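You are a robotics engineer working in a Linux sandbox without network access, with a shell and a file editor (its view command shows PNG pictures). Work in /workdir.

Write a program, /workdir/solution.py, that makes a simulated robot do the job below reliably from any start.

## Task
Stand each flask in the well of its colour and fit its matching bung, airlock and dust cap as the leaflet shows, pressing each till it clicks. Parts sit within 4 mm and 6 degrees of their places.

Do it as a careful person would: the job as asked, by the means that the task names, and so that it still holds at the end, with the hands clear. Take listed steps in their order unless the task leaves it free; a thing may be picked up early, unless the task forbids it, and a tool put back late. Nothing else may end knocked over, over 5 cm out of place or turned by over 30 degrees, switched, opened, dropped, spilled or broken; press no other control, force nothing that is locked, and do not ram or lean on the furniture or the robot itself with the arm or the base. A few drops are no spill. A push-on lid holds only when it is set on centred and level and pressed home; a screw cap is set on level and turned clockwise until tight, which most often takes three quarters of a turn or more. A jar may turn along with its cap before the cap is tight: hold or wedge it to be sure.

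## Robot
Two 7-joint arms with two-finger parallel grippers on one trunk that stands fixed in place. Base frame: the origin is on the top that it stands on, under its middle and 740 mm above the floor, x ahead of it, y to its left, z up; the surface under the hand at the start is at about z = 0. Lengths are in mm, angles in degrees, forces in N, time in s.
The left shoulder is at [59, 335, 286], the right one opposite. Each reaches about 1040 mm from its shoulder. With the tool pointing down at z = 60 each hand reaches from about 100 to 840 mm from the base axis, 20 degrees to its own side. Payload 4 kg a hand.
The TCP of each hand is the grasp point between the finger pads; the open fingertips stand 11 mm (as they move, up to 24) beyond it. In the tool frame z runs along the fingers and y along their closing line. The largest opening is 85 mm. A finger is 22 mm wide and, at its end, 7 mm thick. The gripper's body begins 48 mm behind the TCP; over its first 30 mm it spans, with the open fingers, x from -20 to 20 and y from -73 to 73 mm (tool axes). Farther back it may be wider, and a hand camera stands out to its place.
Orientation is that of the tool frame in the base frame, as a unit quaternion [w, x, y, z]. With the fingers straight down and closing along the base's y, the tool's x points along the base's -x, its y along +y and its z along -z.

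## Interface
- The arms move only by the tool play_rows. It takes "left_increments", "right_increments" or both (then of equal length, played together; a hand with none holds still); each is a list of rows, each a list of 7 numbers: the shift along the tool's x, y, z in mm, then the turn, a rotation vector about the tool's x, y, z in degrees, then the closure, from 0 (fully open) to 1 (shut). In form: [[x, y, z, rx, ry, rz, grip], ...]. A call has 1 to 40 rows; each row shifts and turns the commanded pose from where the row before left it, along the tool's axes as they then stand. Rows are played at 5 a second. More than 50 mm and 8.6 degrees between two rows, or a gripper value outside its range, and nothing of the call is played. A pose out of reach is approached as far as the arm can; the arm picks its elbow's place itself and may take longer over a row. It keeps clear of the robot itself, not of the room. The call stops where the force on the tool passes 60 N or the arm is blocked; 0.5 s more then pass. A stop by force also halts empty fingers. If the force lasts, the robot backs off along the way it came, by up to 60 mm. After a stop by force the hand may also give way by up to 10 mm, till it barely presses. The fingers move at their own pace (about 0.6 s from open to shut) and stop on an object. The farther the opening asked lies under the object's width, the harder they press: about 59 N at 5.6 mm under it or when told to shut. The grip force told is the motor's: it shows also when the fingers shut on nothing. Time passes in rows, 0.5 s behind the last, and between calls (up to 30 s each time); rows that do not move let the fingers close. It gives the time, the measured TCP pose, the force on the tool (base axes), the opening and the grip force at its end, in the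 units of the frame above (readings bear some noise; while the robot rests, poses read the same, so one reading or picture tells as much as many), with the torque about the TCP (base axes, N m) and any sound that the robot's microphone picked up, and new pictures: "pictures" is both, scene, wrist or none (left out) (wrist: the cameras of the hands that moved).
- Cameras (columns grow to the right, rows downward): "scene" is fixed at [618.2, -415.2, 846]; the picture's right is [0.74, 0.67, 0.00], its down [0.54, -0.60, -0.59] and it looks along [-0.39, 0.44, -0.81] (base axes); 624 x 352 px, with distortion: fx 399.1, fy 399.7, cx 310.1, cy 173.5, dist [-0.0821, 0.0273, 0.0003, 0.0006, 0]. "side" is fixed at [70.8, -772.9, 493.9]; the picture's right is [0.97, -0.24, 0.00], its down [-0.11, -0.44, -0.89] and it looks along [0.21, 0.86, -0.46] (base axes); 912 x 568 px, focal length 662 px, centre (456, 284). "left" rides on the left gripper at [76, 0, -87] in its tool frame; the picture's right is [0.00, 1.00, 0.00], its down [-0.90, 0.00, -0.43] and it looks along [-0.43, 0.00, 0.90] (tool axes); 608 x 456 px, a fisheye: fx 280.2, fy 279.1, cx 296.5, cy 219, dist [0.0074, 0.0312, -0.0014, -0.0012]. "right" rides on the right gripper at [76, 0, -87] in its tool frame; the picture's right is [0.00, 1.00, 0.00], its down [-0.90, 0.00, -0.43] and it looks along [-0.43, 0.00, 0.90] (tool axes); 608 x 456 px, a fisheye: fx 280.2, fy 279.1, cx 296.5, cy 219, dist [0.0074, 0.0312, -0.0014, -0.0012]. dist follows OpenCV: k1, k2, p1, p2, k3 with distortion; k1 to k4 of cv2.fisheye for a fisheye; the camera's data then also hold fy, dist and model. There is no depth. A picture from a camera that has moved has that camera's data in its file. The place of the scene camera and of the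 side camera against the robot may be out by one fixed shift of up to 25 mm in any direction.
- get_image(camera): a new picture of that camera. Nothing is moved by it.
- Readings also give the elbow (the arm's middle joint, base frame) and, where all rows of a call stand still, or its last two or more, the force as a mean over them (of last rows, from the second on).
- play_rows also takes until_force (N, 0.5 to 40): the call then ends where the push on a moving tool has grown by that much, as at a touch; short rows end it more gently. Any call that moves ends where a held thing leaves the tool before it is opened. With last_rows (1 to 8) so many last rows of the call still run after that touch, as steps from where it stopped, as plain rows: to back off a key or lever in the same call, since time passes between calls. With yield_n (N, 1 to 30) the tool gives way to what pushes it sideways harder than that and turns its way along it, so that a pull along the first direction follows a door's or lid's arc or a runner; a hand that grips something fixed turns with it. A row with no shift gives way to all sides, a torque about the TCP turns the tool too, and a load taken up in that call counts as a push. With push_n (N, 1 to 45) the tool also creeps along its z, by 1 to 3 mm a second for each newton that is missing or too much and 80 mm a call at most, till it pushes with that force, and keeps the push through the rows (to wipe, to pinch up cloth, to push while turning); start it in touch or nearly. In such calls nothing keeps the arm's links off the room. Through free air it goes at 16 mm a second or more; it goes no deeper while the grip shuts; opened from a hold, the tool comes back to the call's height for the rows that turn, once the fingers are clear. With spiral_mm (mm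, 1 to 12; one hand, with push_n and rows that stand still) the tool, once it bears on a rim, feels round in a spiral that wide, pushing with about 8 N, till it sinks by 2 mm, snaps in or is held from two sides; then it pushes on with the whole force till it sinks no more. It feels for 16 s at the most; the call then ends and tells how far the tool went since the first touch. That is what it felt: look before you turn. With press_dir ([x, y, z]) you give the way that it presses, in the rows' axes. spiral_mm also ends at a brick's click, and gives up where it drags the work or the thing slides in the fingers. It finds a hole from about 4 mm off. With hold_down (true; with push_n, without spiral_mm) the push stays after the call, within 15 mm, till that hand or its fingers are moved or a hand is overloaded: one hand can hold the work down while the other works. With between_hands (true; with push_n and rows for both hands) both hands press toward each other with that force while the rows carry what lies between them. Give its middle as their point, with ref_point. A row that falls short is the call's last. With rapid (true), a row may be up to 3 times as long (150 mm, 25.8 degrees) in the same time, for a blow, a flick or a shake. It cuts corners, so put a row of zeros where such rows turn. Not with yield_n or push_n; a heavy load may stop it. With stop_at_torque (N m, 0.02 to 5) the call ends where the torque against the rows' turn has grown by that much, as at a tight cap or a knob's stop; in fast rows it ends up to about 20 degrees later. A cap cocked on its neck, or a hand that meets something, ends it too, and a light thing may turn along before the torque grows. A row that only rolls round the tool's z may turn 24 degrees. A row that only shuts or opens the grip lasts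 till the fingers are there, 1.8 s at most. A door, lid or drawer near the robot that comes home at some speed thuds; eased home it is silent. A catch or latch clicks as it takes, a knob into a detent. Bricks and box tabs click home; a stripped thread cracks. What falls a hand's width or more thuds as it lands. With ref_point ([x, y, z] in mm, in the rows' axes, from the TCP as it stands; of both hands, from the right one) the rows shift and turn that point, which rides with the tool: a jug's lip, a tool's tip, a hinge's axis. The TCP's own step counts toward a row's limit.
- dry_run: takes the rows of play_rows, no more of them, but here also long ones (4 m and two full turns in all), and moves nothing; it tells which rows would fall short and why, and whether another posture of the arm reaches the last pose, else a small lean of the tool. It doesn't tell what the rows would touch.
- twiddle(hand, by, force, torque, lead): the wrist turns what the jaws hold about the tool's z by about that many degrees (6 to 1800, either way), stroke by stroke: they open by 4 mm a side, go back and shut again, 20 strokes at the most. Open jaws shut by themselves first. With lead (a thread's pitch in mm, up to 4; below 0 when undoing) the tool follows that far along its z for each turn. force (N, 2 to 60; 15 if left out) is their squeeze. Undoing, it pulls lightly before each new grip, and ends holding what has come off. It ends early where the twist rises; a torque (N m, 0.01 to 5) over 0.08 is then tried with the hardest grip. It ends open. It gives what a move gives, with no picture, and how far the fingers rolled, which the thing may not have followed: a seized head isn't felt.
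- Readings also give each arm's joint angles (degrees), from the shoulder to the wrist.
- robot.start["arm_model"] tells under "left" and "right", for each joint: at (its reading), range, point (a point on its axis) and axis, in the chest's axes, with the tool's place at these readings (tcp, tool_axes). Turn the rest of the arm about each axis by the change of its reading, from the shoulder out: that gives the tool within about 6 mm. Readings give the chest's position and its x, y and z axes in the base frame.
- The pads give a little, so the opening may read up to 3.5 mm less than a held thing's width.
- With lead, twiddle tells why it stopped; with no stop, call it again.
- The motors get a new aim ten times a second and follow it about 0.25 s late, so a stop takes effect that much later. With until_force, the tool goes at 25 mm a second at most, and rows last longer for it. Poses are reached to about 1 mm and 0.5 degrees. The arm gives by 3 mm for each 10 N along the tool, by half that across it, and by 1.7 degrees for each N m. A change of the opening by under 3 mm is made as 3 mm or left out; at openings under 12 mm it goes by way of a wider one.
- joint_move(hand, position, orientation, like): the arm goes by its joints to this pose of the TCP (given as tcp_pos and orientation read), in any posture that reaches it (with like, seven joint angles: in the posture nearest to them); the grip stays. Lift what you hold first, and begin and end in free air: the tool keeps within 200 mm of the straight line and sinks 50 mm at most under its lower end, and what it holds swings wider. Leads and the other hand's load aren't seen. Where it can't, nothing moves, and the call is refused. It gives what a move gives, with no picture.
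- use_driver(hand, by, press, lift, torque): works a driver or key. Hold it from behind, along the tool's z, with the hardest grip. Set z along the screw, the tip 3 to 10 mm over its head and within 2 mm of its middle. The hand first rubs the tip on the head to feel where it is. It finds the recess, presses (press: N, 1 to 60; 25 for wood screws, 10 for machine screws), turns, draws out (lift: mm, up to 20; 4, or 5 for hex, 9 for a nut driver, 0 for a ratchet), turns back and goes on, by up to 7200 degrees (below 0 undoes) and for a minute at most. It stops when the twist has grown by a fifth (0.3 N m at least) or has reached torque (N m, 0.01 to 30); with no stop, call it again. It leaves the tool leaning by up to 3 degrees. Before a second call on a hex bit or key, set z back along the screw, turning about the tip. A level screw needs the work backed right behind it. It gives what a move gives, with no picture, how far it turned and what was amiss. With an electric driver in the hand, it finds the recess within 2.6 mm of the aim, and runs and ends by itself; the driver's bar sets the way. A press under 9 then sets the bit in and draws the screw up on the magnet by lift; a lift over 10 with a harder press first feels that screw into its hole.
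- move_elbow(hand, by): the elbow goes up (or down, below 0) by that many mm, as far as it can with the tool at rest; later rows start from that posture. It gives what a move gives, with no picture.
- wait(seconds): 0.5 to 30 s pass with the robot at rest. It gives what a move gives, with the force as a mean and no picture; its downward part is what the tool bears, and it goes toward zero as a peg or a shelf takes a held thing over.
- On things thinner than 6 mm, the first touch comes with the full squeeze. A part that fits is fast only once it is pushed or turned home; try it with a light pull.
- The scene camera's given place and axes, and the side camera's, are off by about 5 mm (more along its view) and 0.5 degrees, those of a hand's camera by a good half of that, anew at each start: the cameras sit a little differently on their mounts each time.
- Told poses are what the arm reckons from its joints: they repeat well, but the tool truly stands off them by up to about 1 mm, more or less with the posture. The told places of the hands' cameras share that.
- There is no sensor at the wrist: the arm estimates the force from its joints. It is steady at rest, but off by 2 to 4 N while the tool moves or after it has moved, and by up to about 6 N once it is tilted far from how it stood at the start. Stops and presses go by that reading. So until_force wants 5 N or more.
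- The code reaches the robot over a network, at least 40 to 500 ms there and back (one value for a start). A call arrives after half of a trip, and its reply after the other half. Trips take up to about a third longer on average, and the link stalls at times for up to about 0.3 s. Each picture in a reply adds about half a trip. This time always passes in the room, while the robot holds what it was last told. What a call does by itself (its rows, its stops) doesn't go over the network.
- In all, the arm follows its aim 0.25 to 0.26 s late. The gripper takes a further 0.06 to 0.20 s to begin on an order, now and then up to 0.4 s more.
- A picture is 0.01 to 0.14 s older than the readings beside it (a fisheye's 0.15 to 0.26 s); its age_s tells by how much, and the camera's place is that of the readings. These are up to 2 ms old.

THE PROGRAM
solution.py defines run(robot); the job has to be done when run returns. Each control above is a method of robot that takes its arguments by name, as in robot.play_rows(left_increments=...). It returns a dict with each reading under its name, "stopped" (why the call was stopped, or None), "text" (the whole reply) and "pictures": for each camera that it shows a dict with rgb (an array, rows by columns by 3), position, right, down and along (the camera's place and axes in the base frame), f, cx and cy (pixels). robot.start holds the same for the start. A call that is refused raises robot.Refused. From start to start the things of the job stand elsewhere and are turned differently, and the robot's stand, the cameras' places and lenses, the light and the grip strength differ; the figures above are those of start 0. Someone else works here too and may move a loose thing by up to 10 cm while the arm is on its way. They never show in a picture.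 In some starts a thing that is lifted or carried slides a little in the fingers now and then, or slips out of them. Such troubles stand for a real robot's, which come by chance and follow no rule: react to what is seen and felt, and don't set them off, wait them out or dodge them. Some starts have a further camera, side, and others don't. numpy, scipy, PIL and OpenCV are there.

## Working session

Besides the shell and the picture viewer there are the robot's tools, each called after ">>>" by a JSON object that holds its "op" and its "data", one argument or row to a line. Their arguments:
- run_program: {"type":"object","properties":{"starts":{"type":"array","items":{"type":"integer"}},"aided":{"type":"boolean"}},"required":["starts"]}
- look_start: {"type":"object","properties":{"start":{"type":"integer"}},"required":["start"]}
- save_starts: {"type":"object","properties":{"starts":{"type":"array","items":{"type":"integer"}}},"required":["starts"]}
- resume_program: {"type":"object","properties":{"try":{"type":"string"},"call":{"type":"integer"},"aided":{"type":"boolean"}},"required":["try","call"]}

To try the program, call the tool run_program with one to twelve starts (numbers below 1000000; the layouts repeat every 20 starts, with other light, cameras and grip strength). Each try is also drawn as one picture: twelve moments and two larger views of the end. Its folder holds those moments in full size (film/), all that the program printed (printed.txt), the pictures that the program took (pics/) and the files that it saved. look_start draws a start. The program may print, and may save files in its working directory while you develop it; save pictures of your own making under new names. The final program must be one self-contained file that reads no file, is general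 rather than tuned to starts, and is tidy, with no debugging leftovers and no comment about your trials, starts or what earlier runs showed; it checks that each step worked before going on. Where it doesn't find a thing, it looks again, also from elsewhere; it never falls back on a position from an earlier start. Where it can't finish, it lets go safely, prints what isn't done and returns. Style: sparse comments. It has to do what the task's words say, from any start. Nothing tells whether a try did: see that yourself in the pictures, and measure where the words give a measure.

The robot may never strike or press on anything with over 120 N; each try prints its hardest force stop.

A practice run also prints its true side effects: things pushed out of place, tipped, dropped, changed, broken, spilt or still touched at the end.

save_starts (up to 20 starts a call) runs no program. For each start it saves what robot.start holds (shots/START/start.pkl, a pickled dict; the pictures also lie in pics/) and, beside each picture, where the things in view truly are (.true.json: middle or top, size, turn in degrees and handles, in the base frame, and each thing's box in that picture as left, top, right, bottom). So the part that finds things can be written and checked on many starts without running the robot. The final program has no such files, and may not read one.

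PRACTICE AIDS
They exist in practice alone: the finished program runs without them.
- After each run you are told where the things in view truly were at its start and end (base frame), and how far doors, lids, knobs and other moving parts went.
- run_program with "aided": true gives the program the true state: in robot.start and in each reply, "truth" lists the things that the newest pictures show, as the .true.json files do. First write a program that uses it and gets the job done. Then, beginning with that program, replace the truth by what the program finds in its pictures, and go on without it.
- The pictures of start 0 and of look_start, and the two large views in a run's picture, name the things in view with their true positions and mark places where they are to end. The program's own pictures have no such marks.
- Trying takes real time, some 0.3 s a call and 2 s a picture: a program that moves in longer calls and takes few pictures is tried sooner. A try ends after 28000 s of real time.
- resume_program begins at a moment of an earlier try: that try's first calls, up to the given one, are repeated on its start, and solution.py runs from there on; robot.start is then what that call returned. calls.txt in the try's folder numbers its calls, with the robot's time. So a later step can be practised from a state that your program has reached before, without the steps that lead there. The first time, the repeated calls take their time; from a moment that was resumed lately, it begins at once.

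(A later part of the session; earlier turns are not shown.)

```bash
cd /workdir && cat src/40_scene.py
```

```text
# ---------------------------------------------------------------- what is where

TABLE_X, TABLE_Y = np.arange(-120, 800, 3.0), np.arange(-780, 740, 3.0)


def agreement(views, points, *names, among="seen"):
    """For each layer, the share of the views that show it at the points."""
    sums = np.zeros((len(names) + 1, len(points)), np.float32)
    for view in views:
        weight = view.sharpness(points)
        near = np.flatnonzero(weight > 0.05)
        if len(near):
            sums[:, near] += np.array(view.sample(points[near], *names, among)) * weight[near]
    return sums[:-1] / (sums[-1] + 0.1)


def border(half, inset, count=60):
    x, y = half - inset
    corners = np.array([(x, y), (-x, y), (-x, -y), (x, -y), (x, y)])
    lengths = np.cumsum([0, x, y, x, y])
    return np.column_stack([np.interp(np.linspace(0, lengths[-1], count, endpoint=False), lengths, c) for c in corners.T])


def find_spot(views, pattern, xs, ys, yaws):
    """Best place and score of a pattern: (layer, height, points that should show it, points that should not)."""
    maps = [agreement(views, grid(TABLE_X, TABLE_Y, [z]), name).reshape(len(TABLE_X), -1) for name, z, _, _ in pattern]

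    def lookup(image, spots, points):
        x, y = np.moveaxis(spots[:, None, :2] + points @ transposed(turn(2, spots[:, 2])[:, :2, :2]), -1, 0)
        return cv2.remap(image, np.float32(y - TABLE_Y[0]) / 3, np.float32(x - TABLE_X[0]) / 3, cv2.INTER_LINEAR).mean(1)

    spots, step = grid(xs, ys, yaws), np.array([v[1] - v[0] for v in (xs, ys, yaws)], float)
    for _ in range(6):
        scores = np.concatenate([np.mean([lookup(image, chunk, yes) - lookup(image, chunk, no)
                                          for image, (_, _, yes, no) in zip(maps, pattern)], 0)
                                 for chunk in np.array_split(spots, len(spots) // 10000 + 1)])
        best, step = spots[np.argsort(-scores)[:8]], step / 2
        spots = np.unique((best[:, None] + grid(*[(-1, 0, 1)] * 3) * step).reshape(-1, 3), axis=0)
    return Spot(*best[0]), scores.max()


def mark_centre(view, stand, along, colour):
    """Where a view shows the middle of a well's mark, in the camera's axes; None unless all of it shows."""
    us, vs = np.arange(-44, 44.1, 0.5), np.arange(-16, 16.1, 0.5)
    points = stand.point(grid(us + along, vs + MARK_OFFSET, [STAND_TOP])).reshape(len(us), len(vs), 3)
    shown = view.sample(points, colour)[0]
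    blobs, count = ndimage.label(shown > 0.3)
    if count == 0 or view.sharpness(points.mean((0, 1))) < 0.5:
        return None
    blob = blobs == 1 + np.bincount(blobs.ravel())[1:].argmax()
    length, width = np.sqrt(12 * stand.local(points[blob])[:, :2].var(0))
    if not (60.5 < length < 66.5 and 8.5 < width < 14.5):
        return None
    return (np.average(points[blob], 0, shown[blob]) - view.origin) @ view.axes


def mark_offset(view, stand, along, colour, sight=None):
    """How far from its reckoned place a view shows a well's mark; None unless all of it shows."""
    sight = mark_centre(view, stand, along, colour) if sight is None else sight
    if sight is None:
        return None
    ray = view.axes @ sight
    return view.origin + ray * (STAND_TOP - view.origin[2]) / ray[2] - stand.point([along, MARK_OFFSET, STAND_TOP])


class Scene:
    def __init__(self):
        self.board = self.stand = self.leaflet = None
        self.wells = {}
        self.supports, self.cloth = [], []
        self.parts = {}
        self.fitted = set()
        self.mirages = []

    def walls(self):
        x, y = (self.board.x + 440, self.board.y + 585) if self.board else (700, 555)
        return [Box([x + 500, 0, 500], [500, 3000, 1500]), Box([0, y + 500, 500], [3000, 500, 1500]),
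                Box([400, y - 1750, 0], [600, 500, 200])]

    def leaflet_solids(self):
        half = np.array([LEAFLET_HALF_WIDTH, LEAFLET_RUN / 2, LEAFLET_HEIGHT / 2])
        return [Wedge(self.leaflet.point([0, half[1], half[2]]), half, self.leaflet.rot),
                self.leaflet.box([0, LEAFLET_RUN + 25, 60], [LEAFLET_HALF_WIDTH, 30, 60])]

    def solids(self, without=()):
        """All that is in the way, less the parts with these keys."""
        if self.stand is None:
            return MAST + self.walls() + [Wedge([500, 0, 135], [450, 75, 140], turn(2, -90)), Box([650, 0, 0], [75, 450, 275]),
                                          Box([300, 0, 0], [300, 700, 140])]
        loose = [solid for key, part in self.parts.items() if key not in without for solid in part.solids()]
        return MAST + self.walls() + self.leaflet_solids() + self.supports + self.cloth + loose

    def well(self, colour):
        return self.stand.point([self.wells[colour], 0, 0])

    def seated(self, kind, colour):
        return Part(kind, colour, self.well(colour) + (kind.seat + kind.middle) * UP, UP)

    def find_fixtures(self, views):
        """Finds board, stand, leaflet and cloth; tells whether they all showed."""
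        board, board_score = find_spot(
            views, [("pale", BOARD_TOP, np.vstack([border(BOARD_HALF, i) for i in (3, 9)]),
                     np.vstack([border(BOARD_HALF, -i) for i in (3, 9)]))],
            np.arange(150, 470, 8), np.arange(-200, 280, 8), np.arange(-114, -65, 3))
        self.balance(views, board)
        marks = grid(np.add.outer(np.array([-1, 0, 1]) * WELL_PITCH, (-22, 0, 22)).ravel(), [MARK_OFFSET])
        stand, stand_score = find_spot(
            views, [("slate", STAND_TOP, border(STAND_HALF, 14, 24), border(STAND_HALF, -10, 24)),
                    ("paint", STAND_TOP, marks, marks * [1, -1])],
            np.arange(120, 600, 9), np.arange(-380, 450, 9), np.arange(0, 360, 5))
        foot, ends = np.linspace(-200, 200, 30), np.array([-1, 1]) * LEAFLET_HALF_WIDTH
        sides = [("paper", z, grid(np.outer(ends, (0.96, 0.98)).ravel(), [z * LEAFLET_RUN / LEAFLET_HEIGHT]),
                  grid(np.outer(ends, (1.02, 1.04)).ravel(), [z * LEAFLET_RUN / LEAFLET_HEIGHT])) for z in (20, 50, 90)]
        leaflet, leaflet_score = find_spot(
            views, [("paper", 3, grid(foot, (3, 8)), grid(foot, (-3, -8)))] * 3 + sides,
            np.arange(330, 660, 6), np.arange(-280, 300, 9), np.arange(-120, -59, 2))
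        if DEBUG: print("  fixtures", np.round([board_score, stand_score, leaflet_score], 2))
        if board_score < 0.08 or stand_score < 0.35 or leaflet_score < 0.2:
            return False
        shown = agreement(views, stand.point(np.column_stack([marks, np.full(9, STAND_TOP)])), *COLOURS).reshape(3, 3, 3).mean(-1)
        self.wells = {COLOURS[c]: (place - 1) * WELL_PITCH for c, place in zip(*optimize.linear_sum_assignment(-shown))}
        self.board, self.leaflet, self.stand = board, leaflet, self.calibrate(views, stand)
        self.supports = [board.box([0, 0, 0], [*BOARD_HALF, BOARD_TOP]), board.box([232.5, 25, 0], [57.5, 60, RACK_TOP]),
                         self.stand.box([0, 0, 0], [*STAND_HALF, STAND_TOP])]
        self.parts |= {key: self.seated(*key) for key in self.fitted}
        self.find_cloth(views)
        return True

    @staticmethod
    def balance(views, board):
        points = board.point(grid(np.arange(-300, 301, 15), np.arange(-120, 121, 15), [BOARD_TOP]))
        for camera in {view.camera for view in views}:
            own = [view for view in views if view.camera is camera]
            shown = np.vstack([rgb[wood > 0.5] for rgb, wood in (view.sample(points, "rgb", "wood") for view in own)])
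            if len(shown) > 300:
                camera.gain = camera.gain * BOARD_COLOUR / np.median(shown, 0)
                for view in own:
                    view.layers = {}

    def calibrate(self, views, stand):
        """Adjusts the stand's place and the cameras' mounts till all views agree on the marks."""
        cameras = list({view.camera: 0 for view in views})
        sights = [(view, along, mark_centre(view, stand, along, colour)) for view in views for colour, along in self.wells.items()]
        sights = [sight for sight in sights if sight[2] is not None]
        start = np.concatenate([[stand.x, stand.y, stand.yaw]] + [camera.mount for camera in cameras])
        doubt = np.concatenate([[5, 5, 3]] + [camera.doubt for camera in cameras])

        def errors(values):
            for camera, mount in zip(cameras, values[3:].reshape(-1, 6)):
                camera.mount = mount
            misses = [mark_offset(view, Spot(*values[:3]), along, None, sight)[:2] / 0.4 for view, along, sight in sights]
            return np.concatenate([np.arcsinh(misses).ravel(), (values - start) / doubt])

        best = optimize.least_squares(errors, start, diff_step=None, x_scale=doubt).x
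        errors(best)
        for camera in cameras:
            if sum(sight[0].camera is camera for sight in sights) > 6:
                camera.doubt = np.repeat([0.2, 0.03], 3)
        return Spot(*best[:3])

    def find_cloth(self, views):
        floor = grid(TABLE_X, TABLE_Y, [3])
        floor = floor[(agreement(views, floor, "cloth")[0] > 0.5) & (floor[:, 0] > self.board.x - 400)]
        points = (floor[:, None] + np.multiply.outer(np.arange(0, 120, 3), UP)).reshape(-1, 3)
        points = points[agreement(views, points, "cloth")[0] > 0.7] if len(floor) > 100 else []
        self.cloth = [Voxels(points, 3.0)] if len(points) > 100 else []

    def screens(self, part):
        """What may hide a part from a camera."""
        others = [other for key, other in self.parts.items() if key != (part.kind, part.colour) and other.kind is FLASK]
        return MAST + self.supports + self.leaflet_solids() + [
            Cylinder(other.at(3), other.at(84), 27) for other in others]

    def rays(self, views, part, margin, step=None):
        known = [other for (kind, colour), other in self.parts.items() if colour == part.colour and kind is not part.kind]
        return Rays(views, part.colour, part.centre, part.kind.extent + margin, step or part.kind.extent / 11,
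                    self.screens(part), known, part.kind is FLASK)

    def floor(self, point):
        """The height of the surface under a point."""
        return max([0.0] + [box.half[2] for box in self.supports if box.distance(point * [1, 1, 0]) < 0])

    def rest_poses(self, part):
        """The ways in which a part may lie still near this pose."""
        kind, yaw, poses = part.kind, yaw_of(part.axis), []
        for floor in {self.floor(part.centre + 7 * side) for side in heading(np.arange(0, 360, 90))}:
            holed = (kind, floor) in ((FLASK, STAND_TOP), (AIRLOCK, RACK_TOP))
            poses += [replace(part, axis=heading(yaw + back, tilt), centre=np.array([*part.centre[:2], floor + height]))
                      for tilt, height in kind.rests + holed * ((0, kind.middle - kind.entry),)
                      for back in ((0, 180) if tilt % 180 else (0,))]
        return [pose for pose in poses if abs(pose.centre[2] - part.centre[2]) < 8 + 0.25 * kind.extent]

    def rests(self, part):
        return any(norm(rest.centre - part.centre) < 1.5 and angle_between(rest.axis, part.axis) < 1 for rest in self.rest_poses(part))

    def leans(self, part):
        """Whether a part touches two things or more, as one does that lies aslant."""
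        skin = part.skin()
        others = [other.solids() for key, other in self.parts.items() if key != (part.kind, part.colour)]
        groups = [[solid] for solid in self.supports + self.cloth] + [self.leaflet_solids(), MAST] + others
        gaps = [skin[:, 2].min()] + [min(solid.distance(skin).min() for solid in group) for group in groups]
        return np.sum(np.array(gaps) < 3.5) > 1 and min(gaps[:4]) > -5

    def outline_fit(self, views, guess):
        """The pose near a guessed place whose outline suits the patch of its colour best, and how well it does."""
        rays = self.rays(views, guess, 14)
        if len(rays.points) < 50:
            return guess, 0.0
        part = rough_fit(rays, guess, guess.kind.extent / 7, 120)
        return part, rays.match(part)[0]

    def best_pose(self, views, loose):
        """Tries the rest poses near an outline fit and free ones; the best and its score."""
        rays, screens, fits = self.rays(views, loose, 14, loose.kind.extent / 14), self.screens(loose), []
        least = rays.match(loose)[0] - 0.15
        for rest in self.rest_poses(loose):
            rest = rough_fit(rays, rest, np.array([3, 3, 0]), (0, 0, 40), count=100)
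            if rays.match(rest)[0] > least:
                rest, clarity = fine_fit(rest, views, (10, 10, 0.2), (0, 0, 20), solids=screens)
                sunk = clearance(self.supports, rest.skin(), 0.0) < -4 and rest.axis[2] < 0.99
                fits.append((rest, clarity * (0.7 if sunk else 1)))
        for way in (loose, loose.reversed()):
            way, clarity = fine_fit(rough_fit(rays, way, 2, 12, count=100), views, 20, 30, solids=screens, reaches=(5, 3, 2))
            apart = all(angle_between(way.axis, rest.axis) > 7 or norm(way.centre - rest.centre) > 5 for rest, _ in fits)
            fits.append((way, clarity * (0.95 if apart and self.leans(way) else 0.75)))
        if DEBUG: print("      ", loose.kind.name, [(round(angle_between(w.axis, UP)), round(np.degrees(np.arctan2(w.axis[1], w.axis[0]))), round(rays.match(w)[0], 2), round(float(c), 2)) for w, c in fits])
        return max(((way, np.sqrt(clarity) * rays.match(way)[0]) for way, clarity in fits), key=lambda fit: fit[1])

    def missing(self):
        return len(self.parts) < len(KINDS) * len(COLOURS)

    def forget(self, views, near, radius):
        """Drops the loose parts near a place, and the fitted ones that the views show to be gone."""
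        for key, part in list(self.parts.items()):
            if key in self.fitted:
                match, area = self.rays(views, part, 14).match(part)
                if match > 0.15 or area < 300:
                    continue
                self.fitted.remove(key)
            elif norm((part.centre - near)[:2]) > radius:
                continue
            del self.parts[key]

    def denies(self, views, part):
        """Whether the views show that a part is not at a pose: neither its colour nor its edges single that pose out."""
        match, area = self.rays(views, part, 14).match(part)
        if DEBUG: print("denies", part, round(match, 2))
        if match > 0.7 or area < 150:
            return False
        here, *beside = (fine_fit(replace(part, centre=part.centre + shift), views, (2, 2, 0.5), 0.5, solids=self.screens(part), reaches=(3,))[1]
                         for shift in (0, *14 * heading(np.arange(0, 360, 60))))
        if DEBUG: print("denies", np.round([here, max(beside)], 2))
        return here < max(0.22, 1.08 * max(beside))

    def sits(self, part, within=3.5):
        """Whether a part stands in its place, though maybe not pressed home."""
        off = part.at([0, part.kind.length]) - self.seated(*part.key).at([0, part.kind.length])
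        return norm(off[:, :2]).max() < within and np.abs(off[:, 2]).max() < max(0.5 * part.kind.entry, within)

    def refined(self, views, part):
        """A known part's pose from close views."""
        spread, swing = ((3, 3, 0.2), (0, 0, 5)) if self.rests(part) else (2, 4)
        return fine_fit(part, views, spread, swing, solids=self.screens(part), reaches=(4, 2))[0]

    def berths(self, part):
        """Poses on free, level ground in which a part may be set down, the better ones first."""
        xs, ys = np.arange(-160, 170, 20) + self.board.x, np.arange(-420, 430, 20) + self.board.y
        points = grid(xs, ys, [20])
        things = [solid for solid in self.solids(without=[part.key]) if solid is not self.supports[0]]
        room = clearance(things, points[:, None], 0.0, most=90, table=-np.inf) - part.kind.extent
        level = np.abs(box_distance(np.abs(self.board.local(points)[:, :2]) - BOARD_HALF)) > part.kind.extent + 8
        merit = np.where(level & (room > 15), room - 0.05 * norm(points - [self.board.x, self.board.y, 0]), -np.inf)
        spots = []
        while len(spots) < 4 and merit.max() > -np.inf:
            spots.append(points[merit.argmax()])
            merit[norm(points - spots[-1]) < 70] = -np.inf
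        for tilt, height in part.kind.rests:
            for spot, yaw in itertools.product(spots, (0, 180, 90, 270, 45, 135, 225, 315) if tilt else (0,)):
                if tilt < 100 and tilt != 63:
                    yield replace(part, centre=np.array([*spot[:2], self.floor(spot) + height]), axis=heading(yaw, tilt))

    def find_parts(self, views):
        """Looks for all parts whose place is not known."""
        for (under, kind), colour in itertools.product(zip(KINDS, KINDS[1:]), COLOURS):
            if (under, colour) in self.fitted and (kind, colour) not in self.parts:
                part, score = self.identify(views, colour, [kind], self.seated(kind, colour).centre + 6 * UP)
                if score > 0.42 and part.centre[2] > kind.seat + kind.middle - 5:
                    self.parts[part.key] = part
        xs, ys = np.arange(-390, 440, 6) + self.board.x, np.arange(-700, 600, 6) + self.board.y
        points = grid(xs, ys, (7, 15, 23, 31, 40, 50, 60, 70))
        over = clearance(self.supports + self.cloth, points[:, None], 0.0)
        free = (over > 3) & (clearance(MAST, points[:, None], 0.0) > 3) & (
            clearance(self.leaflet_solids(), points[:, None] + UP * 5, 0.0) > 10)
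        shown = dict(zip(COLOURS, agreement(views, points, *COLOURS, among="matt") * free))
        for kinds, blur, highest in (([FLASK], (7, 7, 3), 70), ([BUNG, AIRLOCK, CAP], (3, 3, 1), 32)):
            for colour in COLOURS:
                known = [solid for part in self.parts.values() for solid in part.solids()]
                heat = shown[colour] ** 2 * (clearance(known, points[:, None] + UP * 0.1, 0.0) > 5)
                heat = ndimage.uniform_filter(heat.reshape(len(xs), len(ys), -1), blur).ravel() * (over < highest)
                self.pick_out(views, colour, [kind for kind in kinds if (kind, colour) not in self.parts], points, heat)

    def identify(self, views, colour, kinds, seed):
        """Which of the kinds lies at a place: its pose and score."""
        views = sorted(views, key=lambda view: -view.sharpness(seed) * view.sample(seed[None], "seen")[0][0])[:8]
        outlines = sorted((self.outline_fit(views, Part(kind, colour, seed, UP)) for kind in kinds), key=lambda fit: -fit[1])
        best = outlines[0][0], 0.0
        for loose, match in outlines:
            if match > max(0.45, outlines[0][1] - 0.15, best[1] / 0.75):
                best = max(best, self.best_pose(views, loose), key=lambda fit: fit[1])
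        if DEBUG: print("   seed", colour, seed.round(), [(p.kind.name, round(m, 2)) for p, m in outlines], best[0].kind.name, round(float(best[1]), 2))
        return best

    def pick_out(self, views, colour, kinds, points, heat):
        """Tries the hottest places in turn; doubtful ones are tried again once the clear ones are known."""
        doubtful = []
        for _ in range(len(kinds) + 4):
            if heat.max() < 0.12 or not kinds:
                break
            seed = points[heat.argmax()]
            part, score = self.identify(views, colour, kinds, seed)
            score -= 0.12 * any(other.colour == colour and norm(other.centre - part.centre) < 25 for other in self.mirages)
            heat[norm(points - seed) < 25] = 0
            if score > (0.4 if part.kind is FLASK else 0.52):
                kinds = self.accept(part, kinds)
                heat[np.min([solid.distance(points) for solid in part.solids()], 0) < 16] = 0
            elif score > 0.28:
                doubtful.append((score, seed))
        for _, seed in sorted(doubtful, key=lambda entry: -entry[0]):
            if kinds:
                part, score = self.identify(views, colour, kinds, seed)
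                kinds = self.accept(part, kinds) if score > 0.33 else kinds

    def accept(self, part, kinds):
        taken = [solid for other in self.parts.values() for solid in other.solids()]
        if clearance(taken, part.centre[None], 0.0) < 3:
            return kinds
        self.parts[part.key] = part
        return [kind for kind in kinds if kind is not part.kind]
```

```bash
cd /workdir && cat src/30_vision.py src/35_fitting.py
```

```text
# ---------------------------------------------------------------- pictures

BOARD_COLOUR = np.array([0.80, 0.70, 0.555])


def ramp(value, zero, one):
    return np.clip((value - zero) / (one - zero), 0, 1)


class Camera:
    """What is learnt of a hand's camera: its colour balance and how it sits on its mount."""

    def __init__(self):
        self.gain = np.array([1.05, 1.04, 1.03]) / 255
        self.mount = np.zeros(6)
        self.doubt = np.repeat([3.0, 0.35], 3)


class View:
    def __init__(self, camera, picture, robot, fingers):
        self.camera, self.picture, self.robot, self.fingers = camera, picture, robot, fingers
        self.told = np.array(picture["position"], float)
        self.told_axes = Rotation.from_matrix(np.column_stack([picture[k] for k in ("right", "down", "along")])).as_matrix()
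        self.layers = {}

    origin = property(lambda self: self.told + self.told_axes @ self.camera.mount[:3])
    axes = property(lambda self: self.told_axes @ rotvec(np.radians(self.camera.mount[3:])))

    def project(self, points):
        lens = self.picture
        local = ((points - self.origin) @ self.axes).astype(np.float32)
        across = np.maximum(np.hypot(local[..., 0], local[..., 1]), 1e-6)
        angle = np.arctan2(across, local[..., 2])
        scale = angle * np.polyval(np.float32([*lens["dist"][3::-1], 1]), np.minimum(angle, 1.3) ** 2) / across
        return local[..., 0] * scale * lens["f"] + lens["cx"], local[..., 1] * scale * lens["fy"] + lens["cy"]

    def sharpness(self, point):
        """From 0 to 1, how much this view can tell about a place."""
        offset = point - self.origin
        return ramp(unit(offset) @ self.told_axes[:, 2], 0.4, 0.6) * np.minimum(1, 340 / norm(offset)) ** 3

    def sample(self, points, *names):
        """The layers' values where the points show; zero outside the picture."""
        count = points[..., 0].size
        maps = [np.resize(m, (count // 512 + 1, 512)) for m in self.project(points.reshape(-1, 3))]
        self.layers = self.layers or self.classify()
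        values = [cv2.remap(self.layers[name], *maps, cv2.INTER_LINEAR).reshape(maps[0].size, -1)[:count] for name in names]
        return [v.reshape(points.shape) / np.float32(20000) if name == "rgb" else v.reshape(points.shape[:-1]) / np.float32(255)
                for name, v in zip(names, values)]

    def classify(self):
        sharp = self.picture["rgb"] * np.float32(self.camera.gain)
        soft = cv2.GaussianBlur(sharp, (0, 0), 0.7)
        hue, saturation, value = cv2.split(cv2.cvtColor(soft, cv2.COLOR_RGB2HSV))
        red, green, blue = cv2.split(soft)
        hue = (hue + 60) % 360 - 60
        vivid = ramp(saturation * value, 0.035, 0.07)
        lit = ramp(value, 0.12, 0.2)

        def hues(low, high, edge):
            return ramp(hue, low - edge, low + edge) * ramp(hue, high + edge, high - edge)

        layers = {
            "red": hues(-30, 17, 4) * ramp(saturation, 0.22, 0.36) * ramp(red - green, 0.06, 0.11),
            "green": hues(58, 158, 6) * ramp(saturation, 0.12, 0.2) * vivid * ramp(green - red, 0.0, 0.025),
            "yellow": hues(28, 56, 4) * ramp((2 * green - red - blue) / (green + 0.25), 0.11, 0.19) * ramp(saturation, 0.35, 0.5),
            "cloth": hues(162, 197, 5) * ramp(saturation, 0.25, 0.4) * ramp(green - red, 0.02, 0.05),
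            "paper": ramp(saturation, 0.22, 0.15) * ramp(value, 0.3, 0.45) * ramp(red - blue, -0.03, 0.0),
            "pale": ramp(saturation, 0.55, 0.2) * lit,
        }
        layers["paint"] = np.minimum(sum(layers[name] for name in COLOURS), 1)
        coloured = np.maximum(layers["paint"], layers["cloth"])
        layers["slate"] = ramp(blue - red, -0.02, 0.01) * ramp(value, 0.05, 0.12) * (1 - coloured)
        layers["wood"] = hues(21, 50, 4) * ramp(saturation, 0.18, 0.26) * lit * (1 - coloured)
        layers["seen"] = np.maximum(lit, coloured)
        layers["matt"] = layers["seen"] * (1 - 0.7 * layers["paper"] * (1 - coloured))
        return {name: np.uint8(layer * 255) for name, layer in layers.items()} | {"rgb": np.uint16(sharp * 20000)}


# ---------------------------------------------------------------- fitting parts to pictures

def miss(kind, centre, axis, points, directions):
    """How far rays pass outside the coloured outline of parts (..., 3), as (..., rays); negative inside."""
    middle = points.mean(0)
    points, directions, centre, axis = (np.float32(v) for v in (points - middle, directions, centre - middle, axis))
    cos = axis @ directions.T
    sin = np.sqrt(np.maximum(1 - cos ** 2, 1e-5))
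    up = axis @ points.T - (axis * centre).sum(-1)[..., None]
    ahead = (points * directions).sum(-1) - centre @ directions.T
    along = (up - cos * ahead) / sin
    across = ((axis @ np.cross(points, directions).T - np.cross(axis, centre) @ directions.T) / sin) ** 2
    cos = np.maximum(np.abs(cos), 0.02)
    gap = np.float32(np.inf)
    for radius, low, high in kind.painted:
        beyond = np.abs(along - ((low + high) / 2 - kind.middle) * sin) - (high - low) / 2 * sin
        stretched = (np.maximum(beyond, 0) / cos) ** 2
        size = np.sqrt(across + stretched)
        rim = (size - radius) * (size + 1e-3) / (np.sqrt(across + stretched / cos ** 2) + 1e-3)
        gap = np.minimum(gap, np.maximum(rim, beyond - radius * cos))
    return gap


def screen(view, centre, radius, step):
    """A square of points through the centre that faces the camera, and its two axes."""
    axes = frame_along(centre - view.origin)[:, :2].T
    ticks = np.arange(-radius, radius + step / 2, step)
    return (centre + grid(ticks, ticks) @ axes).reshape(len(ticks), len(ticks), 3), axes


def unhidden(view, points, solids):
    middle, back = points.mean(0), unit(view.origin - points)[:, None]
    far, spread, free = max(norm(view.origin - middle) - 30, 21), norm(points - middle).max(), True
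    for group, steps in (([*solids, *view.robot, *view.fingers], np.arange(20, far, 12.0)), (view.fingers, np.arange(2, 40, 3.0))):
        line = middle + unit(view.origin - middle) * steps[:, None]
        near = [solid for solid in group if solid.distance(line).min() < spread]
        free = free & (clearance(near, points[:, None] + back * steps[:, None], 0.0, most=0.0, table=-np.inf) > -0.5)
    return free & (points[:, 2] + 20 * back[:, 0, 2] > -1)


class Rays:
    """Rays past a place, each with its vote for or against a part of a colour."""

    def __init__(self, views, colour, centre, radius, step, solids=(), known=(), labelled=False):
        rays = [np.zeros((0, 9))]
        for view in views:
            if view.sharpness(centre) < 0.1:
                continue
            points = screen(view, centre, radius, step)[0].reshape(-1, 3)
            points = points[norm(points - centre) < radius]
            directions = unit(points - view.origin)
            own, wood, paper, seen = view.sample(points, colour, "wood", "paper", "seen")
            against = wood + 0.5 * np.maximum(seen - own - wood - paper, 0) + paper * (0.1 if labelled else 0.5)
            weight = view.sharpness(centre) * step ** 2 * unhidden(view, points, solids)
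            for other in known:
                weight = weight * (miss(other.kind, other.centre, other.axis, points, directions) > 1.5)
            rays.append(np.column_stack([points, directions, own * weight, against * weight, seen * weight])[seen * weight > 0])
        rays = np.random.default_rng(0).permutation(np.vstack(rays))
        self.points, self.directions, (self.own, self.against, self.seen) = rays[:, :3], rays[:, 3:6], np.float32(rays[:, 6:].T)
        self.step = step

    def gain(self, kind, centres, axes, count):
        inside = np.clip(0.5 - miss(kind, centres, axes, self.points[:count], self.directions[:count]) / self.step, 0, 1)
        return inside @ (self.own - self.against)[:count]

    def match(self, part):
        """From 0 to 1, how well the part's outline and the patch of its colour agree; and the area in sight."""
        if len(self.points) == 0:
            return 0.0, 0.0
        gap = miss(part.kind, part.centre, part.axis, self.points, self.directions)
        inside = np.clip(0.5 - gap / self.step, 0, 1)
        spill = ((1 - inside) * (gap < 9)) @ self.own
        return float(inside @ self.own / (inside @ (self.own + self.against) + spill + 20)), float(inside @ self.seen)


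def rough_fit(rays, part, spread, swing, frame=np.eye(3), count=400):
    """Random search round a guess; spread (mm) and swing (degrees) are given along the frame's axes."""
    random = np.random.default_rng(0)
    centres, axes = part.centre[None], part.axis[None]
    for shrink in (1, 0.45, 0.25, 0.12, 0.06):
        parents = random.integers(len(centres), size=count)
        turns = random.normal(size=(count, 3)) * np.radians(swing) * shrink ** 1.4
        shifts = random.normal(size=(count, 3)) * spread * shrink ** 0.7
        centres = np.vstack([centres, centres[parents] + shifts @ frame.T])
        axes = np.vstack([axes, apply(rotvec(turns @ frame.T), axes[parents])])
        centres[:, 2] = np.maximum(centres[:, 2], part.kind.hang(axes[:, 2]) - 3)
        best = np.argsort(-rays.gain(part.kind, centres, axes, int(1300 / shrink ** 0.4)))[:max(3, int(30 * shrink))]
        centres, axes, count = centres[best], axes[best], max(count * 2 // 3, 60)
    return replace(part, centre=centres[0], axis=axes[0])


def wires(view, part, solids):
    """Points of the part's rims and flanks that the view has in sight, their outward normals and their weights."""
    kind = part.kind
    ring = heading(np.arange(0, 360, 7.5)) @ frame_along(part.axis).T
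    points, tangents, outward = [], [], []
    for radius, height in kind.rims:
        radial = ring[::1 if radius > 12 else 2]
        points.append(part.at(height) + radius * radial)
        tangents.append(np.cross(part.axis, radial) * radius * 2 * np.pi / len(radial))
        outward.append(radial)
    for ((r0, h0), (r1, h1)), sign in itertools.product(kind.flanks, (-1, 1)):
        count = int((h1 - h0) / 2.5) + 1
        shares = (np.arange(count) + 0.5) / count
        to_camera = view.origin - part.at(h0)
        to_camera -= to_camera @ part.axis * part.axis
        lean = min(r0 / max(norm(to_camera), 1e-6), 1)
        radial = lean * unit(to_camera) + sign * np.sqrt(1 - lean ** 2) * np.cross(part.axis, unit(to_camera))
        points.append(part.at(h0 + shares * (h1 - h0)) + np.outer(r0 + shares * (r1 - r0), radial))
        tangents.append(np.tile(((h1 - h0) * part.axis + (r1 - r0) * radial) / count * (lean < 1), (count, 1)))
        outward.append(np.tile(radial, (count, 1)))
    points, tangents, outward = np.vstack(points), np.vstack(tangents), np.vstack(outward)
    back = unit(view.origin - points)
    normals = np.cross(tangents, back)
    normals *= np.sign((normals * outward).sum(-1))[:, None]
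    itself = [Cylinder(part.at(low), part.at(high), radius) for radius, low, high in kind.painted]
    way = points[:, None] + back[:, None] * np.array([1.5, 3, 5, 8, 12, 17, 23, 30, 40, 50, 65, 80])[:, None]
    sight = (np.min([solid.distance(way) for solid in itself], (0, 2)) > -0.3) & unhidden(view, points, solids)
    weights = norm(normals) * sight * view.sharpness(part.centre)
    return points[weights > 0.02], unit(normals[weights > 0.02]), weights[weights > 0.02]


class Edges:
    """For each wire point, how much the pictures look like an edge at offsets (mm) along its normal."""

    def __init__(self, views, part, reach, solids):
        self.step = 0.3 if reach < 4 else 0.5
        self.offsets = np.arange(-reach - 4, reach + 4, self.step)
        rows = [np.zeros((0, 8 + len(self.offsets)))]
        for view in views:
            points, normals, weights = wires(view, part, solids) if view.sharpness(part.centre) > 0.1 else ([], [], [])
            if len(points) == 0:
                continue
            pixel = max(norm(part.centre - view.origin) / view.picture["f"], 0.15 * reach)
            own, rgb, seen = view.sample(points[:, None] + normals[:, None] * self.offsets[:, None], part.colour, "rgb", "seen")
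            slope = ndimage.gaussian_filter1d(rgb, 0.6 * pixel / self.step, axis=1, order=1, mode="nearest") * pixel / self.step
            slope = norm(slope) / (norm(rgb) + 0.25)
            half = max(int(2.5 * pixel / self.step), 1)
            inner, outer = (ndimage.correlate1d(own, np.repeat(side, [half, 1, half]) / half, mode="nearest")
                            for side in ([1, 0, 0], [0, 0, 1]))
            gap = miss(part.kind, part.centre, part.axis, points, unit(points - view.origin))[:, None]
            suits = np.where(gap > 1, 0.5, np.where(gap > -1, np.maximum(inner - outer, 0), np.maximum(inner, outer)))
            floor = 0.7 if part.kind is FLASK else 0.25
            response = slope / (slope + 0.05) * (floor + (1 - floor) * suits)
            weights = weights * (seen[:, len(self.offsets) // 2 - half] > 0.3)
            levers = np.radians(np.cross(points - part.centre, normals))
            rows.append(np.column_stack([normals, levers, weights, np.full(len(points), pixel), response]))
        rows = np.vstack(rows)
        self.slopes, self.weights, self.pixels, self.response = rows[:, :6], rows[:, 6], rows[:, 7], rows[:, 8:]

    def score(self, changes):
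        """Summed response after small changes (..., shift and turn) of the pose."""
        cells = np.clip(np.rint((changes @ self.slopes.T - self.offsets[0]) / self.step), 0, len(self.offsets) - 1).astype(int)
        return self.response[np.arange(len(self.weights)), cells] @ self.weights

    def nearest(self, change):
        """How far the nearest edge lies from each point after a change, and how far to trust that."""
        now = found = self.slopes @ change
        for _ in range(2):
            window = np.exp(-0.5 * ((self.offsets - found[:, None]) / (1.3 * self.pixels[:, None])) ** 2)
            share = self.response ** 4 * window + 1e-12
            found = share @ self.offsets / share.sum(1)
        strength = (self.response * share).sum(1) / share.sum(1)
        return found - now, self.weights * strength ** 2 / (1 + ((found - now) / self.pixels) ** 2) / (self.pixels ** 2 + 0.3)


def fine_fit(part, views, spread, swing, frame=np.eye(3), solids=(), reaches=(5, 2.5)):
    """Moves a part onto the edges in the views, and tells how clear those are.

    The guess holds to within spread (mm) and swing (degrees) along the frame's axes.
    """
    doubt = np.concatenate([np.broadcast_to(spread, 3), np.broadcast_to(swing, 3)]) + 1e-3
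    both = np.kron(np.eye(2), frame)
    random, total, fit, clarity = np.random.default_rng(0), np.zeros(6), part, 0.0
    for reach in reaches:
        edges = Edges(views, fit, reach, solids)
        if edges.weights.sum() < 15:
            return part, 0.0
        edges.slopes = edges.slopes @ both
        scale = np.minimum(doubt, np.repeat([reach / 2, np.degrees(reach / part.kind.extent) / 1.5], 3))
        best = np.zeros((1, 6))
        for shrink in (1, 0.6, 0.35, 0.2):
            tries = np.vstack([best, best[random.integers(len(best), size=300)] + random.normal(size=(300, 6)) * scale * shrink])
            best = tries[np.argsort(0.5 * (((total + tries) / doubt) ** 2).sum(-1) - edges.score(tries))[:10]]
        change = best[0]
        for _ in range(4):
            errors, weights = edges.nearest(change)
            change = change + np.linalg.solve(edges.slopes.T * weights @ edges.slopes + np.diag(doubt ** -2.0),
                                              edges.slopes.T @ (weights * errors) - (total + change) / doubt ** 2)
        total, clarity = total + change, edges.score(change) / edges.weights.sum()
        shift, twist = (both @ change).reshape(2, 3)
        fit = replace(fit, centre=fit.centre + shift, axis=rotvec(np.radians(twist)) @ fit.axis)
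    return fit, float(clarity)
```

```bash
cd /workdir && cat src/50_hand.py dev/lg.py dev/harness.py dev/ed.py
```

```text
# ---------------------------------------------------------------- moving a hand

class Setback(Exception):
    """A step did not work out; the job goes on from a fresh look."""


class Refusal(Setback):
    """The robot declined a call and did not move."""


class NoWay(Setback):
    """No clear way leads to a posture."""


class Link:
    """The robot with its newest readings."""

    def __init__(self, robot):
        self.robot, self.start, self.reply = robot, robot.start, robot.start
        self.clicks = 0

    def call(self, control, **arguments):
        try:
            reply = getattr(self.robot, control)(**arguments)
        except self.robot.Refused as refusal:
            raise Refusal(f"{control} was refused: {refusal}") from refusal
        if control != "get_image":
            self.reply = reply
            self.clicks += any(sound in str(reply.get("heard")) for sound in ("snap", "click"))
        return reply


class Hand:
    def __init__(self, link, name):
        self.link, self.name = link, name
        self.arm = Arm(link.start["arm_model"][name], np.array(link.start["chest position"]))
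        self.camera = Camera()
        self.other = None
        self.closure = 0.0
        self.grasp = None

    def reading(self, key):
        return np.array(self.link.reply[f"{self.name}_{key}"], float)

    position = property(lambda self: self.reading("tcp_pos"))
    posture = property(lambda self: self.reading("joint angles"))
    push = property(lambda self: self.reading("force")[2])
    opening = property(lambda self: float(self.reading("opening")))
    rot = property(lambda self: Rotation.from_quat(np.roll(self.reading("orientation"), -1)).as_matrix())
    held = property(lambda self: self.grasp.part.moved(self.position, self.rot))

    def holds(self):
        return self.reading("gripper_force") > 6 and self.opening > 4

    def check_hold(self):
        if self.grasp is not None and not self.holds():
            raise Setback(f"the {self.grasp.part} left the fingers")

    def pose_for(self, goal):
        """The pose nearest to the present one in which the held part is at a goal."""
        rot = least_turn(self.held.axis, goal.axis) @ self.rot
        return goal.centre - rot @ self.grasp.part.centre, rot

    def balls(self):
        balls = rough_tool_balls(self.opening)
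        return balls if self.grasp is None else np.vstack([balls, self.grasp.part.balls()])

    def solids(self):
        return self.arm.column + self.arm.solids(self.posture, self.balls())

    def bulk(self):
        """The arm and the gripper without its fingers."""
        balls = tool_balls(round(self.opening))
        return self.arm.column + self.arm.solids(self.posture, balls[balls[:, 3] > 5])

    def fingers(self):
        middles = grid([0], np.array([-1, 1]) * (self.opening / 2 + 7), [fingertip_reach(self.opening) - 22])
        return [Box(self.position + self.rot @ middle, [11.5, 7, 22.5], self.rot) for middle in middles]

    def look(self):
        picture = self.link.call("get_image", camera=self.name)["pictures"][self.name]
        return View(self.camera, picture, self.other.bulk() + self.arm.column, self.fingers() + self.other.fingers())

    def play(self, rows, **options):
        rows = [[float(v) for v in (*row, self.closure)] for row in rows]
        return self.link.call("play_rows", **{f"{self.name}_increments": rows}, **options)

    def shift(self, shift, rot=None, step=20.0, **options):
        """A straight shift (base axes) during which the tool turns to rot; tells whether it was stopped."""
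        now = self.rot
        twist = np.zeros(3) if rot is None else Rotation.from_matrix(now.T @ rot).as_rotvec()
        count = int(np.clip(np.ceil(max(norm(shift) / step, np.degrees(norm(twist)) / 5)), 1, 38))
        rows = [[*(shift @ now @ rotvec(twist * i / count) / count), *np.degrees(twist / count)] for i in range(count)]
        stopped = self.play(rows + [np.zeros(6)], **options)["stopped"]
        self.check_hold()
        return bool(stopped)

    def reach(self, position, rot, within=0.5):
        """Goes straight to a pose nearby."""
        for _ in range(3):
            if norm(position - self.position) < within and np.einsum("ij,ij", rot, self.rot) > 2.9998:
                return
            if self.shift(position - self.position, rot):
                break
        if norm(position - self.position) > 2.5:
            raise Setback(f"the {self.name} hand was held up")

    def lower(self, depth, force, step=3.0):
        """Goes down till it touches something, by this much at most; tells whether it touched."""
        goal, rest = self.position - depth * UP, self.push
        for _ in range(4):
            before = self.position
            if not self.shift((goal - before) * UP, step=step, until_force=force):
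                return self.position[2] > goal[2] + 1.5 and self.push > rest + 3
            if before[2] - self.position[2] < 1.0 or self.push > rest + 0.7 * force:
                break
        return True

    def come_down(self, position, rot):
        """Lines up over a pose and goes down to it, unless something is in the way."""
        self.reach(np.append(position[:2], max(self.position[2], position[2])), rot, within=0.8)
        if self.lower(self.position[2] - position[2], 8, step=5) and self.position[2] > position[2] + 2.5:
            raise Setback(f"something is in the way of the {self.name} hand")

    def ease(self, rest):
        """Backs off till the push is light."""
        for _ in range(6):
            if self.push < rest + 6:
                return
            self.shift(0.3 * (self.push - rest - 2) * UP)

    def press(self, rest, lowest, clicks):
        """Presses down till there have been more clicks than this; tells whether there were."""
        while self.link.clicks == clicks and self.push < min(rest + 50, 54) and self.position[2] > lowest:
            before = self.position[2], self.push
            step = np.clip((rest + 56 - self.push) * 0.12, 1.0, 3.5)
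            if self.shift(-step * UP, step=1.8) or self.position[2] > before[0] - 0.05 and self.push < before[1] + 0.05:
                break
        self.ease(rest)
        return self.link.clicks > clicks

    def grip(self, opening):
        closure, self.closure = self.closure, float(np.clip(1 - opening / FULL_OPENING, 0, 1))
        if closure != self.closure:
            self.play(np.zeros((2, 6)))

    def hop(self, posture, splits=4):
        """A joint move, split up where the tool would leave the straight line or the robot declines it."""
        start = self.posture
        track, rots = self.arm.forward(np.linspace(start, posture, 11))[:2]
        try:
            if norm(track - np.linspace(track[0], track[-1], 11)).max() > 110 or track[:, 2].min() < min(track[[0, -1], 2]) - 30:
                raise Refusal("the way bends too much")
            self.link.call("joint_move", hand=self.name, position=track[-1].tolist(), like=posture.tolist(),
                           orientation=np.roll(Rotation.from_matrix(rots[-1]).as_quat(), 1).tolist())
        except Refusal:
            if splits and np.abs(posture - start).max() > 12:
                self.hop((start + posture) / 2, splits - 1)
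                return self.hop(posture, splits - 1)
            self.shift(track[-1] - self.position, rots[-1])
        self.check_hold()
        if self.link.reply["stopped"] or norm(self.position - track[-1]) > 8:
            raise Setback(f"the {self.name} arm was held up")

    def travel(self, posture, solids):
        """Goes to a posture by a clear way, which is planned anew if the arm picks another posture on it."""
        for _ in range(4):
            path = self.arm.route(self.posture, posture, solids + self.other.solids(), self.balls())
            if path is None:
                break
            for via in path:
                self.hop(via)
                if via is posture:
                    return
                if np.abs(self.posture - via).max() > 15:
                    break
        raise NoWay(f"no clear way for the {self.name} arm")

    def best_posture(self, positions, rots, solids, costs=0.0):
        """The handiest clear posture for one of these poses, or None."""
        ways = self.arm.postures(positions, rots)
        costs = (self.arm.strain(ways) + np.abs(ways - self.posture).max(-1) * 0.5 + np.asarray(costs)[..., None]).ravel()
        ways, solids = ways.reshape(-1, 7), solids + self.other.solids()
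        for i in np.argsort(costs)[:min(np.isfinite(costs).sum(), 400)]:
            if self.arm.gap(ways[i], solids, self.balls()) > 15:
                return ways[i]
        return None

    def park(self, solids):
        if np.abs(self.posture - self.arm.parked)[:6].max() > 8:
            self.travel(np.append(self.arm.parked[:6], np.clip(self.posture[6], -100, 100)), solids)


"""Helpers on a run's log: from lg import *; R=Run('016_start26')"""
import glob,pickle,numpy as np,cv2,os,sys
os.chdir('/workdir')
exec(''.join(open(f).read() for f in sorted(glob.glob('src/*.py')))); DEBUG=False
exec(open('dev/model0.py').read())
KN={k.name:k for k in KINDS}
def P(t): return None if t is None else Part(KN[t[0]],t[1],t[2],t[3])
class Run:
    def __init__(s,name):
        s.L=pickle.load(open(glob.glob(f'runs/{name}*/log.pkl')[0],'rb')); s.arms={h:Arm(MODEL0[h],np.array([0.1,0.1,285.9])) for h in('left','right')}
    def img(s,i): return cv2.imdecode(s.L[i]['pic']['rgb'],1)
    def pose(s,i,h=None):
        e=s.L[i]; h=h or e['cam']; return np.array(e['r'][h+'_tcp_pos']),Rotation.from_quat(np.roll(e['r'][h+'_orientation'],-1)).as_matrix()
    def view(s,i,cam=None):
        e=s.L[i]; c=cam or Camera()
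        if cam is None: c.mount=e['mount']; c.gain=e['gain']
        pic=dict(e['pic']); pic['rgb']=s.img(i); h=e['cam']; o='left' if h=='right' else 'right'; r=e['r']
        f=[]
        for n in('left','right'):
            p,rot=s.pose(i,n); w=r[n+'_opening']; f+=[Box(p+rot@[0,sd*(w/2+7),fingertip_reach(w)-22],[11.5,7,22.5],rot) for sd in(-1,1)]
        b=tool_balls(round(r[o+'_opening']))
        return View(c,pic,s.arms[o].column+s.arms[o].solids(np.array(r[o+'_joint angles']),b[b[:,3]>5])+s.arms[h].column,f)
    def scene(s,i):
        e=s.L[i]; S=Scene(); f=e['fix']; S.board,S.stand,S.leaflet=(Spot(**f[k]) for k in('board','stand','leaflet')); S.wells=f['wells']; b=S.board
        S.supports=[b.box([0,0,0],[*BOARD_HALF,BOARD_TOP]),b.box([232.5,25,0],[57.5,60,RACK_TOP]),S.stand.box([0,0,0],[*STAND_HALF,STAND_TOP])]
        S.parts={P(t).key:P(t) for t in e['parts']}; S.fitted={(KN[k],c) for k,c in e['fitted']}; return S
    def held(s,i):
        e=s.L[i]; h=P(e['held']); o=P(e.get('oheld'))
        return h.moved(*s.pose(i)) if h else o and o.moved(*s.pose(i,'left' if e['cam']=='right' else 'right'))
    def tile(s,i,parts=(),centre=None,radius=None,size=300,gain=1.0):
        v=s.view(i); im=np.clip(s.img(i)*gain,0,255).astype(np.uint8)
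        if centre is None: x0,y0,k=0,0,size/456; W=int(608*k)
        else:
            u,w=v.project(np.array([centre],float)); r=radius*280/norm(centre-v.origin); k=size/(2*r); x0,y0=u[0]-r,w[0]-r; W=size
        im=cv2.warpAffine(im,np.array([[k,0,-x0*k],[0,k,-y0*k]],float),(W,size),flags=cv2.INTER_CUBIC if k>1 else cv2.INTER_AREA)
        for p in parts:
            pts=wires(v,p,[])[0]
            if len(pts):
                for a,b in zip(*v.project(pts)): cv2.circle(im,(int((a-x0)*k),int((b-y0)*k)),1,(0,255,255),-1)
        cv2.putText(im,str(i),(3,14),0,0.5,(255,255,255),1); return im
def sheet(tiles,cols=4,name='a.png'):
    h=max(t.shape[0] for t in tiles); w=max(t.shape[1] for t in tiles); rows=-(-len(tiles)//cols); out=np.zeros((rows*h,min(cols,len(tiles))*w,3),np.uint8)
    for i,t in enumerate(tiles): out[i//cols*h:i//cols*h+t.shape[0],i%cols*w:i%cols*w+t.shape[1]]=t
    cv2.imwrite(name,out[...,::-1])

# ---- dev harness (never part of the final file)
import pickle as _pk, time as _tm, zlib as _zl
DEBUG=True
_LOG=[]; _T0=_tm.time(); _last={}
def _dump(): _pk.dump(_LOG,open('log.pkl','wb'))
def _wrap(cls,name,before=None,after=None):
    f=getattr(cls,name)
    def g(self,*a,**k):
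        if before: before(self,*a,**k)
        r=f(self,*a,**k)
        if after: after(self,r,*a,**k)
        return r
    setattr(cls,name,g)
_n=[0]
def _call(self,r,control,**k):
    _n[0]+=1; _last['t']=self.reply.get('time_s')
    if control=='get_image': _last['truth']=(r.get('truth') or [])+(_last.get('truth') or [] if _last.get('img')==_n[0]-1 else []); _last['img']=_n[0]
    elif r.get('heard') and r['heard']!='snap' or r['stopped'] and 'until_force' not in k: _say('   !',control,r.get('heard'),(r['stopped'] or '')[:110])
_wrap(Link,'call',after=_call)
_F=open('dbg.txt','w'); _print=print
def _say(*a): _print(f"[{_n[0]} {_last.get('t',0):.0f}s]",*a,file=_F,flush=True)
def print(*a):
    _say('>>>',*a)
    if not str(a[0]).startswith(('denies','  ')): _print(f"[{_n[0]}]",*a,flush=True)
def _pt(p): return None if p is None else (p.kind.name,p.colour,p.centre,p.axis)
def _look(self,v):
    pic=dict(v.picture); pic['rgb']=cv2.imencode('.png',pic['rgb'])[1]; S=_last['job'].scene
    _LOG.append(dict(n=_n[0],tag=_last.get('tag'),cam=self.name,pic=pic,truth=_last.get('truth'),r={k:v for k,v in self.link.reply.items() if k not in('pictures','truth','arm_model')},
        mount=self.camera.mount.copy(),gain=self.camera.gain.copy(),held=_pt(self.grasp and self.grasp.part),oheld=_pt(self.other.grasp and self.other.grasp.part),parts=[_pt(p) for p in S.parts.values()],fitted=[(k.name,c) for k,c in S.fitted],
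        fix=S.stand and dict(board=vars(S.board),stand=vars(S.stand),leaflet=vars(S.leaflet),wells=S.wells)))
    v.n=len(_LOG)-1
_wrap(Hand,'look',after=_look)
def _err(p):
    T=[a for a in _last.get('truth') or [] if a['name'].endswith(p.kind.name)]; c=p.at(p.kind.length/2)
    s=f"{np.round(c,1)} t{angle_between(p.axis,UP):.0f}"
    if T: t=min(T,key=lambda a:norm(c-a['centre'])); s+=f" err {np.round(c-t['centre'],1)} t{t['tilt']}"
    return s
def _tag(t): return lambda self,*a,**k:_last.update(tag=t,job=self)
for _f in('survey','inspect','pick','hover','take_stock','release','all_in_place'): _wrap(Job,_f,before=_tag(_f))
_wrap(Job,'take_stock',after=lambda self,r,*a:(_say('stock',len(self.scene.parts),'cpu %.0f'%_tm.process_time()),_dump()))
_wrap(Job,'inspect',after=lambda self,r,hand,key:_say('inspect',self.scene.parts[key],f'#{len(_LOG)-1}',_err(self.scene.parts[key])))
def _pick(self,hand,st,key,views):
    g=st.grasp.part; _say(f"  pick {hand.name} w{st.grasp.width:.0f} slant {np.degrees(np.arctan2(g.axis[0],-g.axis[2])):.0f} tilt {angle_between(st.rot[:,2],-UP):.0f} open {st.opening:.0f} cost {st.cost:.1f}")
_wrap(Job,'pick',before=_pick)
_wrap(Scene,'refined',after=lambda self,r,views,part:_say('  refined',r and _err(r),r and np.round(r.centre-part.centre,1)))
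_wrap(Job,'check_grasp',before=lambda self,hand,views:_last.update(g=hand.grasp.part),
      after=lambda self,r,hand,views:_say(f'  held #{views[0].n} w{hand.opening} f{hand.reading("gripper_force")}',_err(hand.held),'change',np.round(hand.grasp.part.centre-_last['g'].centre,1),'%.1f deg'%angle_between(hand.grasp.part.axis,_last['g'].axis),_truemiss(hand)))
def _truemiss(hand):
    p=hand.held; T=[a for a in _last.get('truth') or [] if a['name'].endswith('flask')]; S=_last['job'].scene; w=S.seated(FLASK,p.colour).centre
    t=T and min(T,key=lambda a:norm((w-a['centre'])[:2])); return '' if not T or p.kind is FLASK else 'flask at %s'%np.round((t['centre']-w)[:2],1)
_wrap(Hand,'pose_for',after=lambda self,r,goal:_last.update(home=r[0]))
_wrap(Hand,'lower',after=lambda self,r,*a,**k:self.grasp and (r or a[1]<8) and _say('    lower',r,'to',np.round(self.position-_last['home'],1),'F',self.reading('force')))
_wrap(Hand,'ease',before=lambda self,rest:_last.update(peak=self.push-rest))
_wrap(Hand,'press',after=lambda self,r,*a:_say('    press',r,'peak %.0f'%_last['peak'],'at',np.round(self.position-_last['home'],1),'w',self.opening,self.reading('gripper_force')))
def _hop(self,r,posture,*a):
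    d=np.abs(self.posture-posture).max()
    if d>10: _say('    posture off',np.round(posture),np.round(self.posture))
_wrap(Hand,'hop',after=_hop)
_c0=Link.call
def _c1(self,control,**k):
    try: return _c0(self,control,**k)
    except Refusal as e:
        _say('   refused',str(e)[:260],np.round(k.get('like',0)),np.round(k.get('position',0))); raise
Link.call=_c1
_wrap(Arm,'route',before=lambda *a:_last.update(rt=_tm.process_time()),after=lambda self,r,a,b,*x:(r is None or len(r)>3 or _tm.process_time()-_last['rt']>1) and _say('   route',r and len(r),'%.1fs'%(_tm.process_time()-_last['rt']),np.round(a),np.round(b)))
_wrap(Job,'set_down',before=lambda self,hand,goal,*a:_say('  set down',goal,np.round(goal.centre),np.round(goal.axis,2)))
_wrap(Job,'finish',before=lambda self:_dump(),after=lambda self,r:print('end real %.0f cpu %.0f'%(_tm.time()-_T0,_tm.process_time())))
_run=run
def run(robot):
    try: _run(robot)
    finally: _dump()
def sub(f,a,b,n=1):
    s=open(f).read(); assert s.count(a)>=1,(f,a); open(f,'w').write(s.replace(a,b) if n==0 else s.replace(a,b,n))
def cut(f,a,b,new):
    s=open(f).read(); i=s.index(a); j=s.index(b,i) if b else len(s); open(f,'w').write(s[:i]+new+s[j:])
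```

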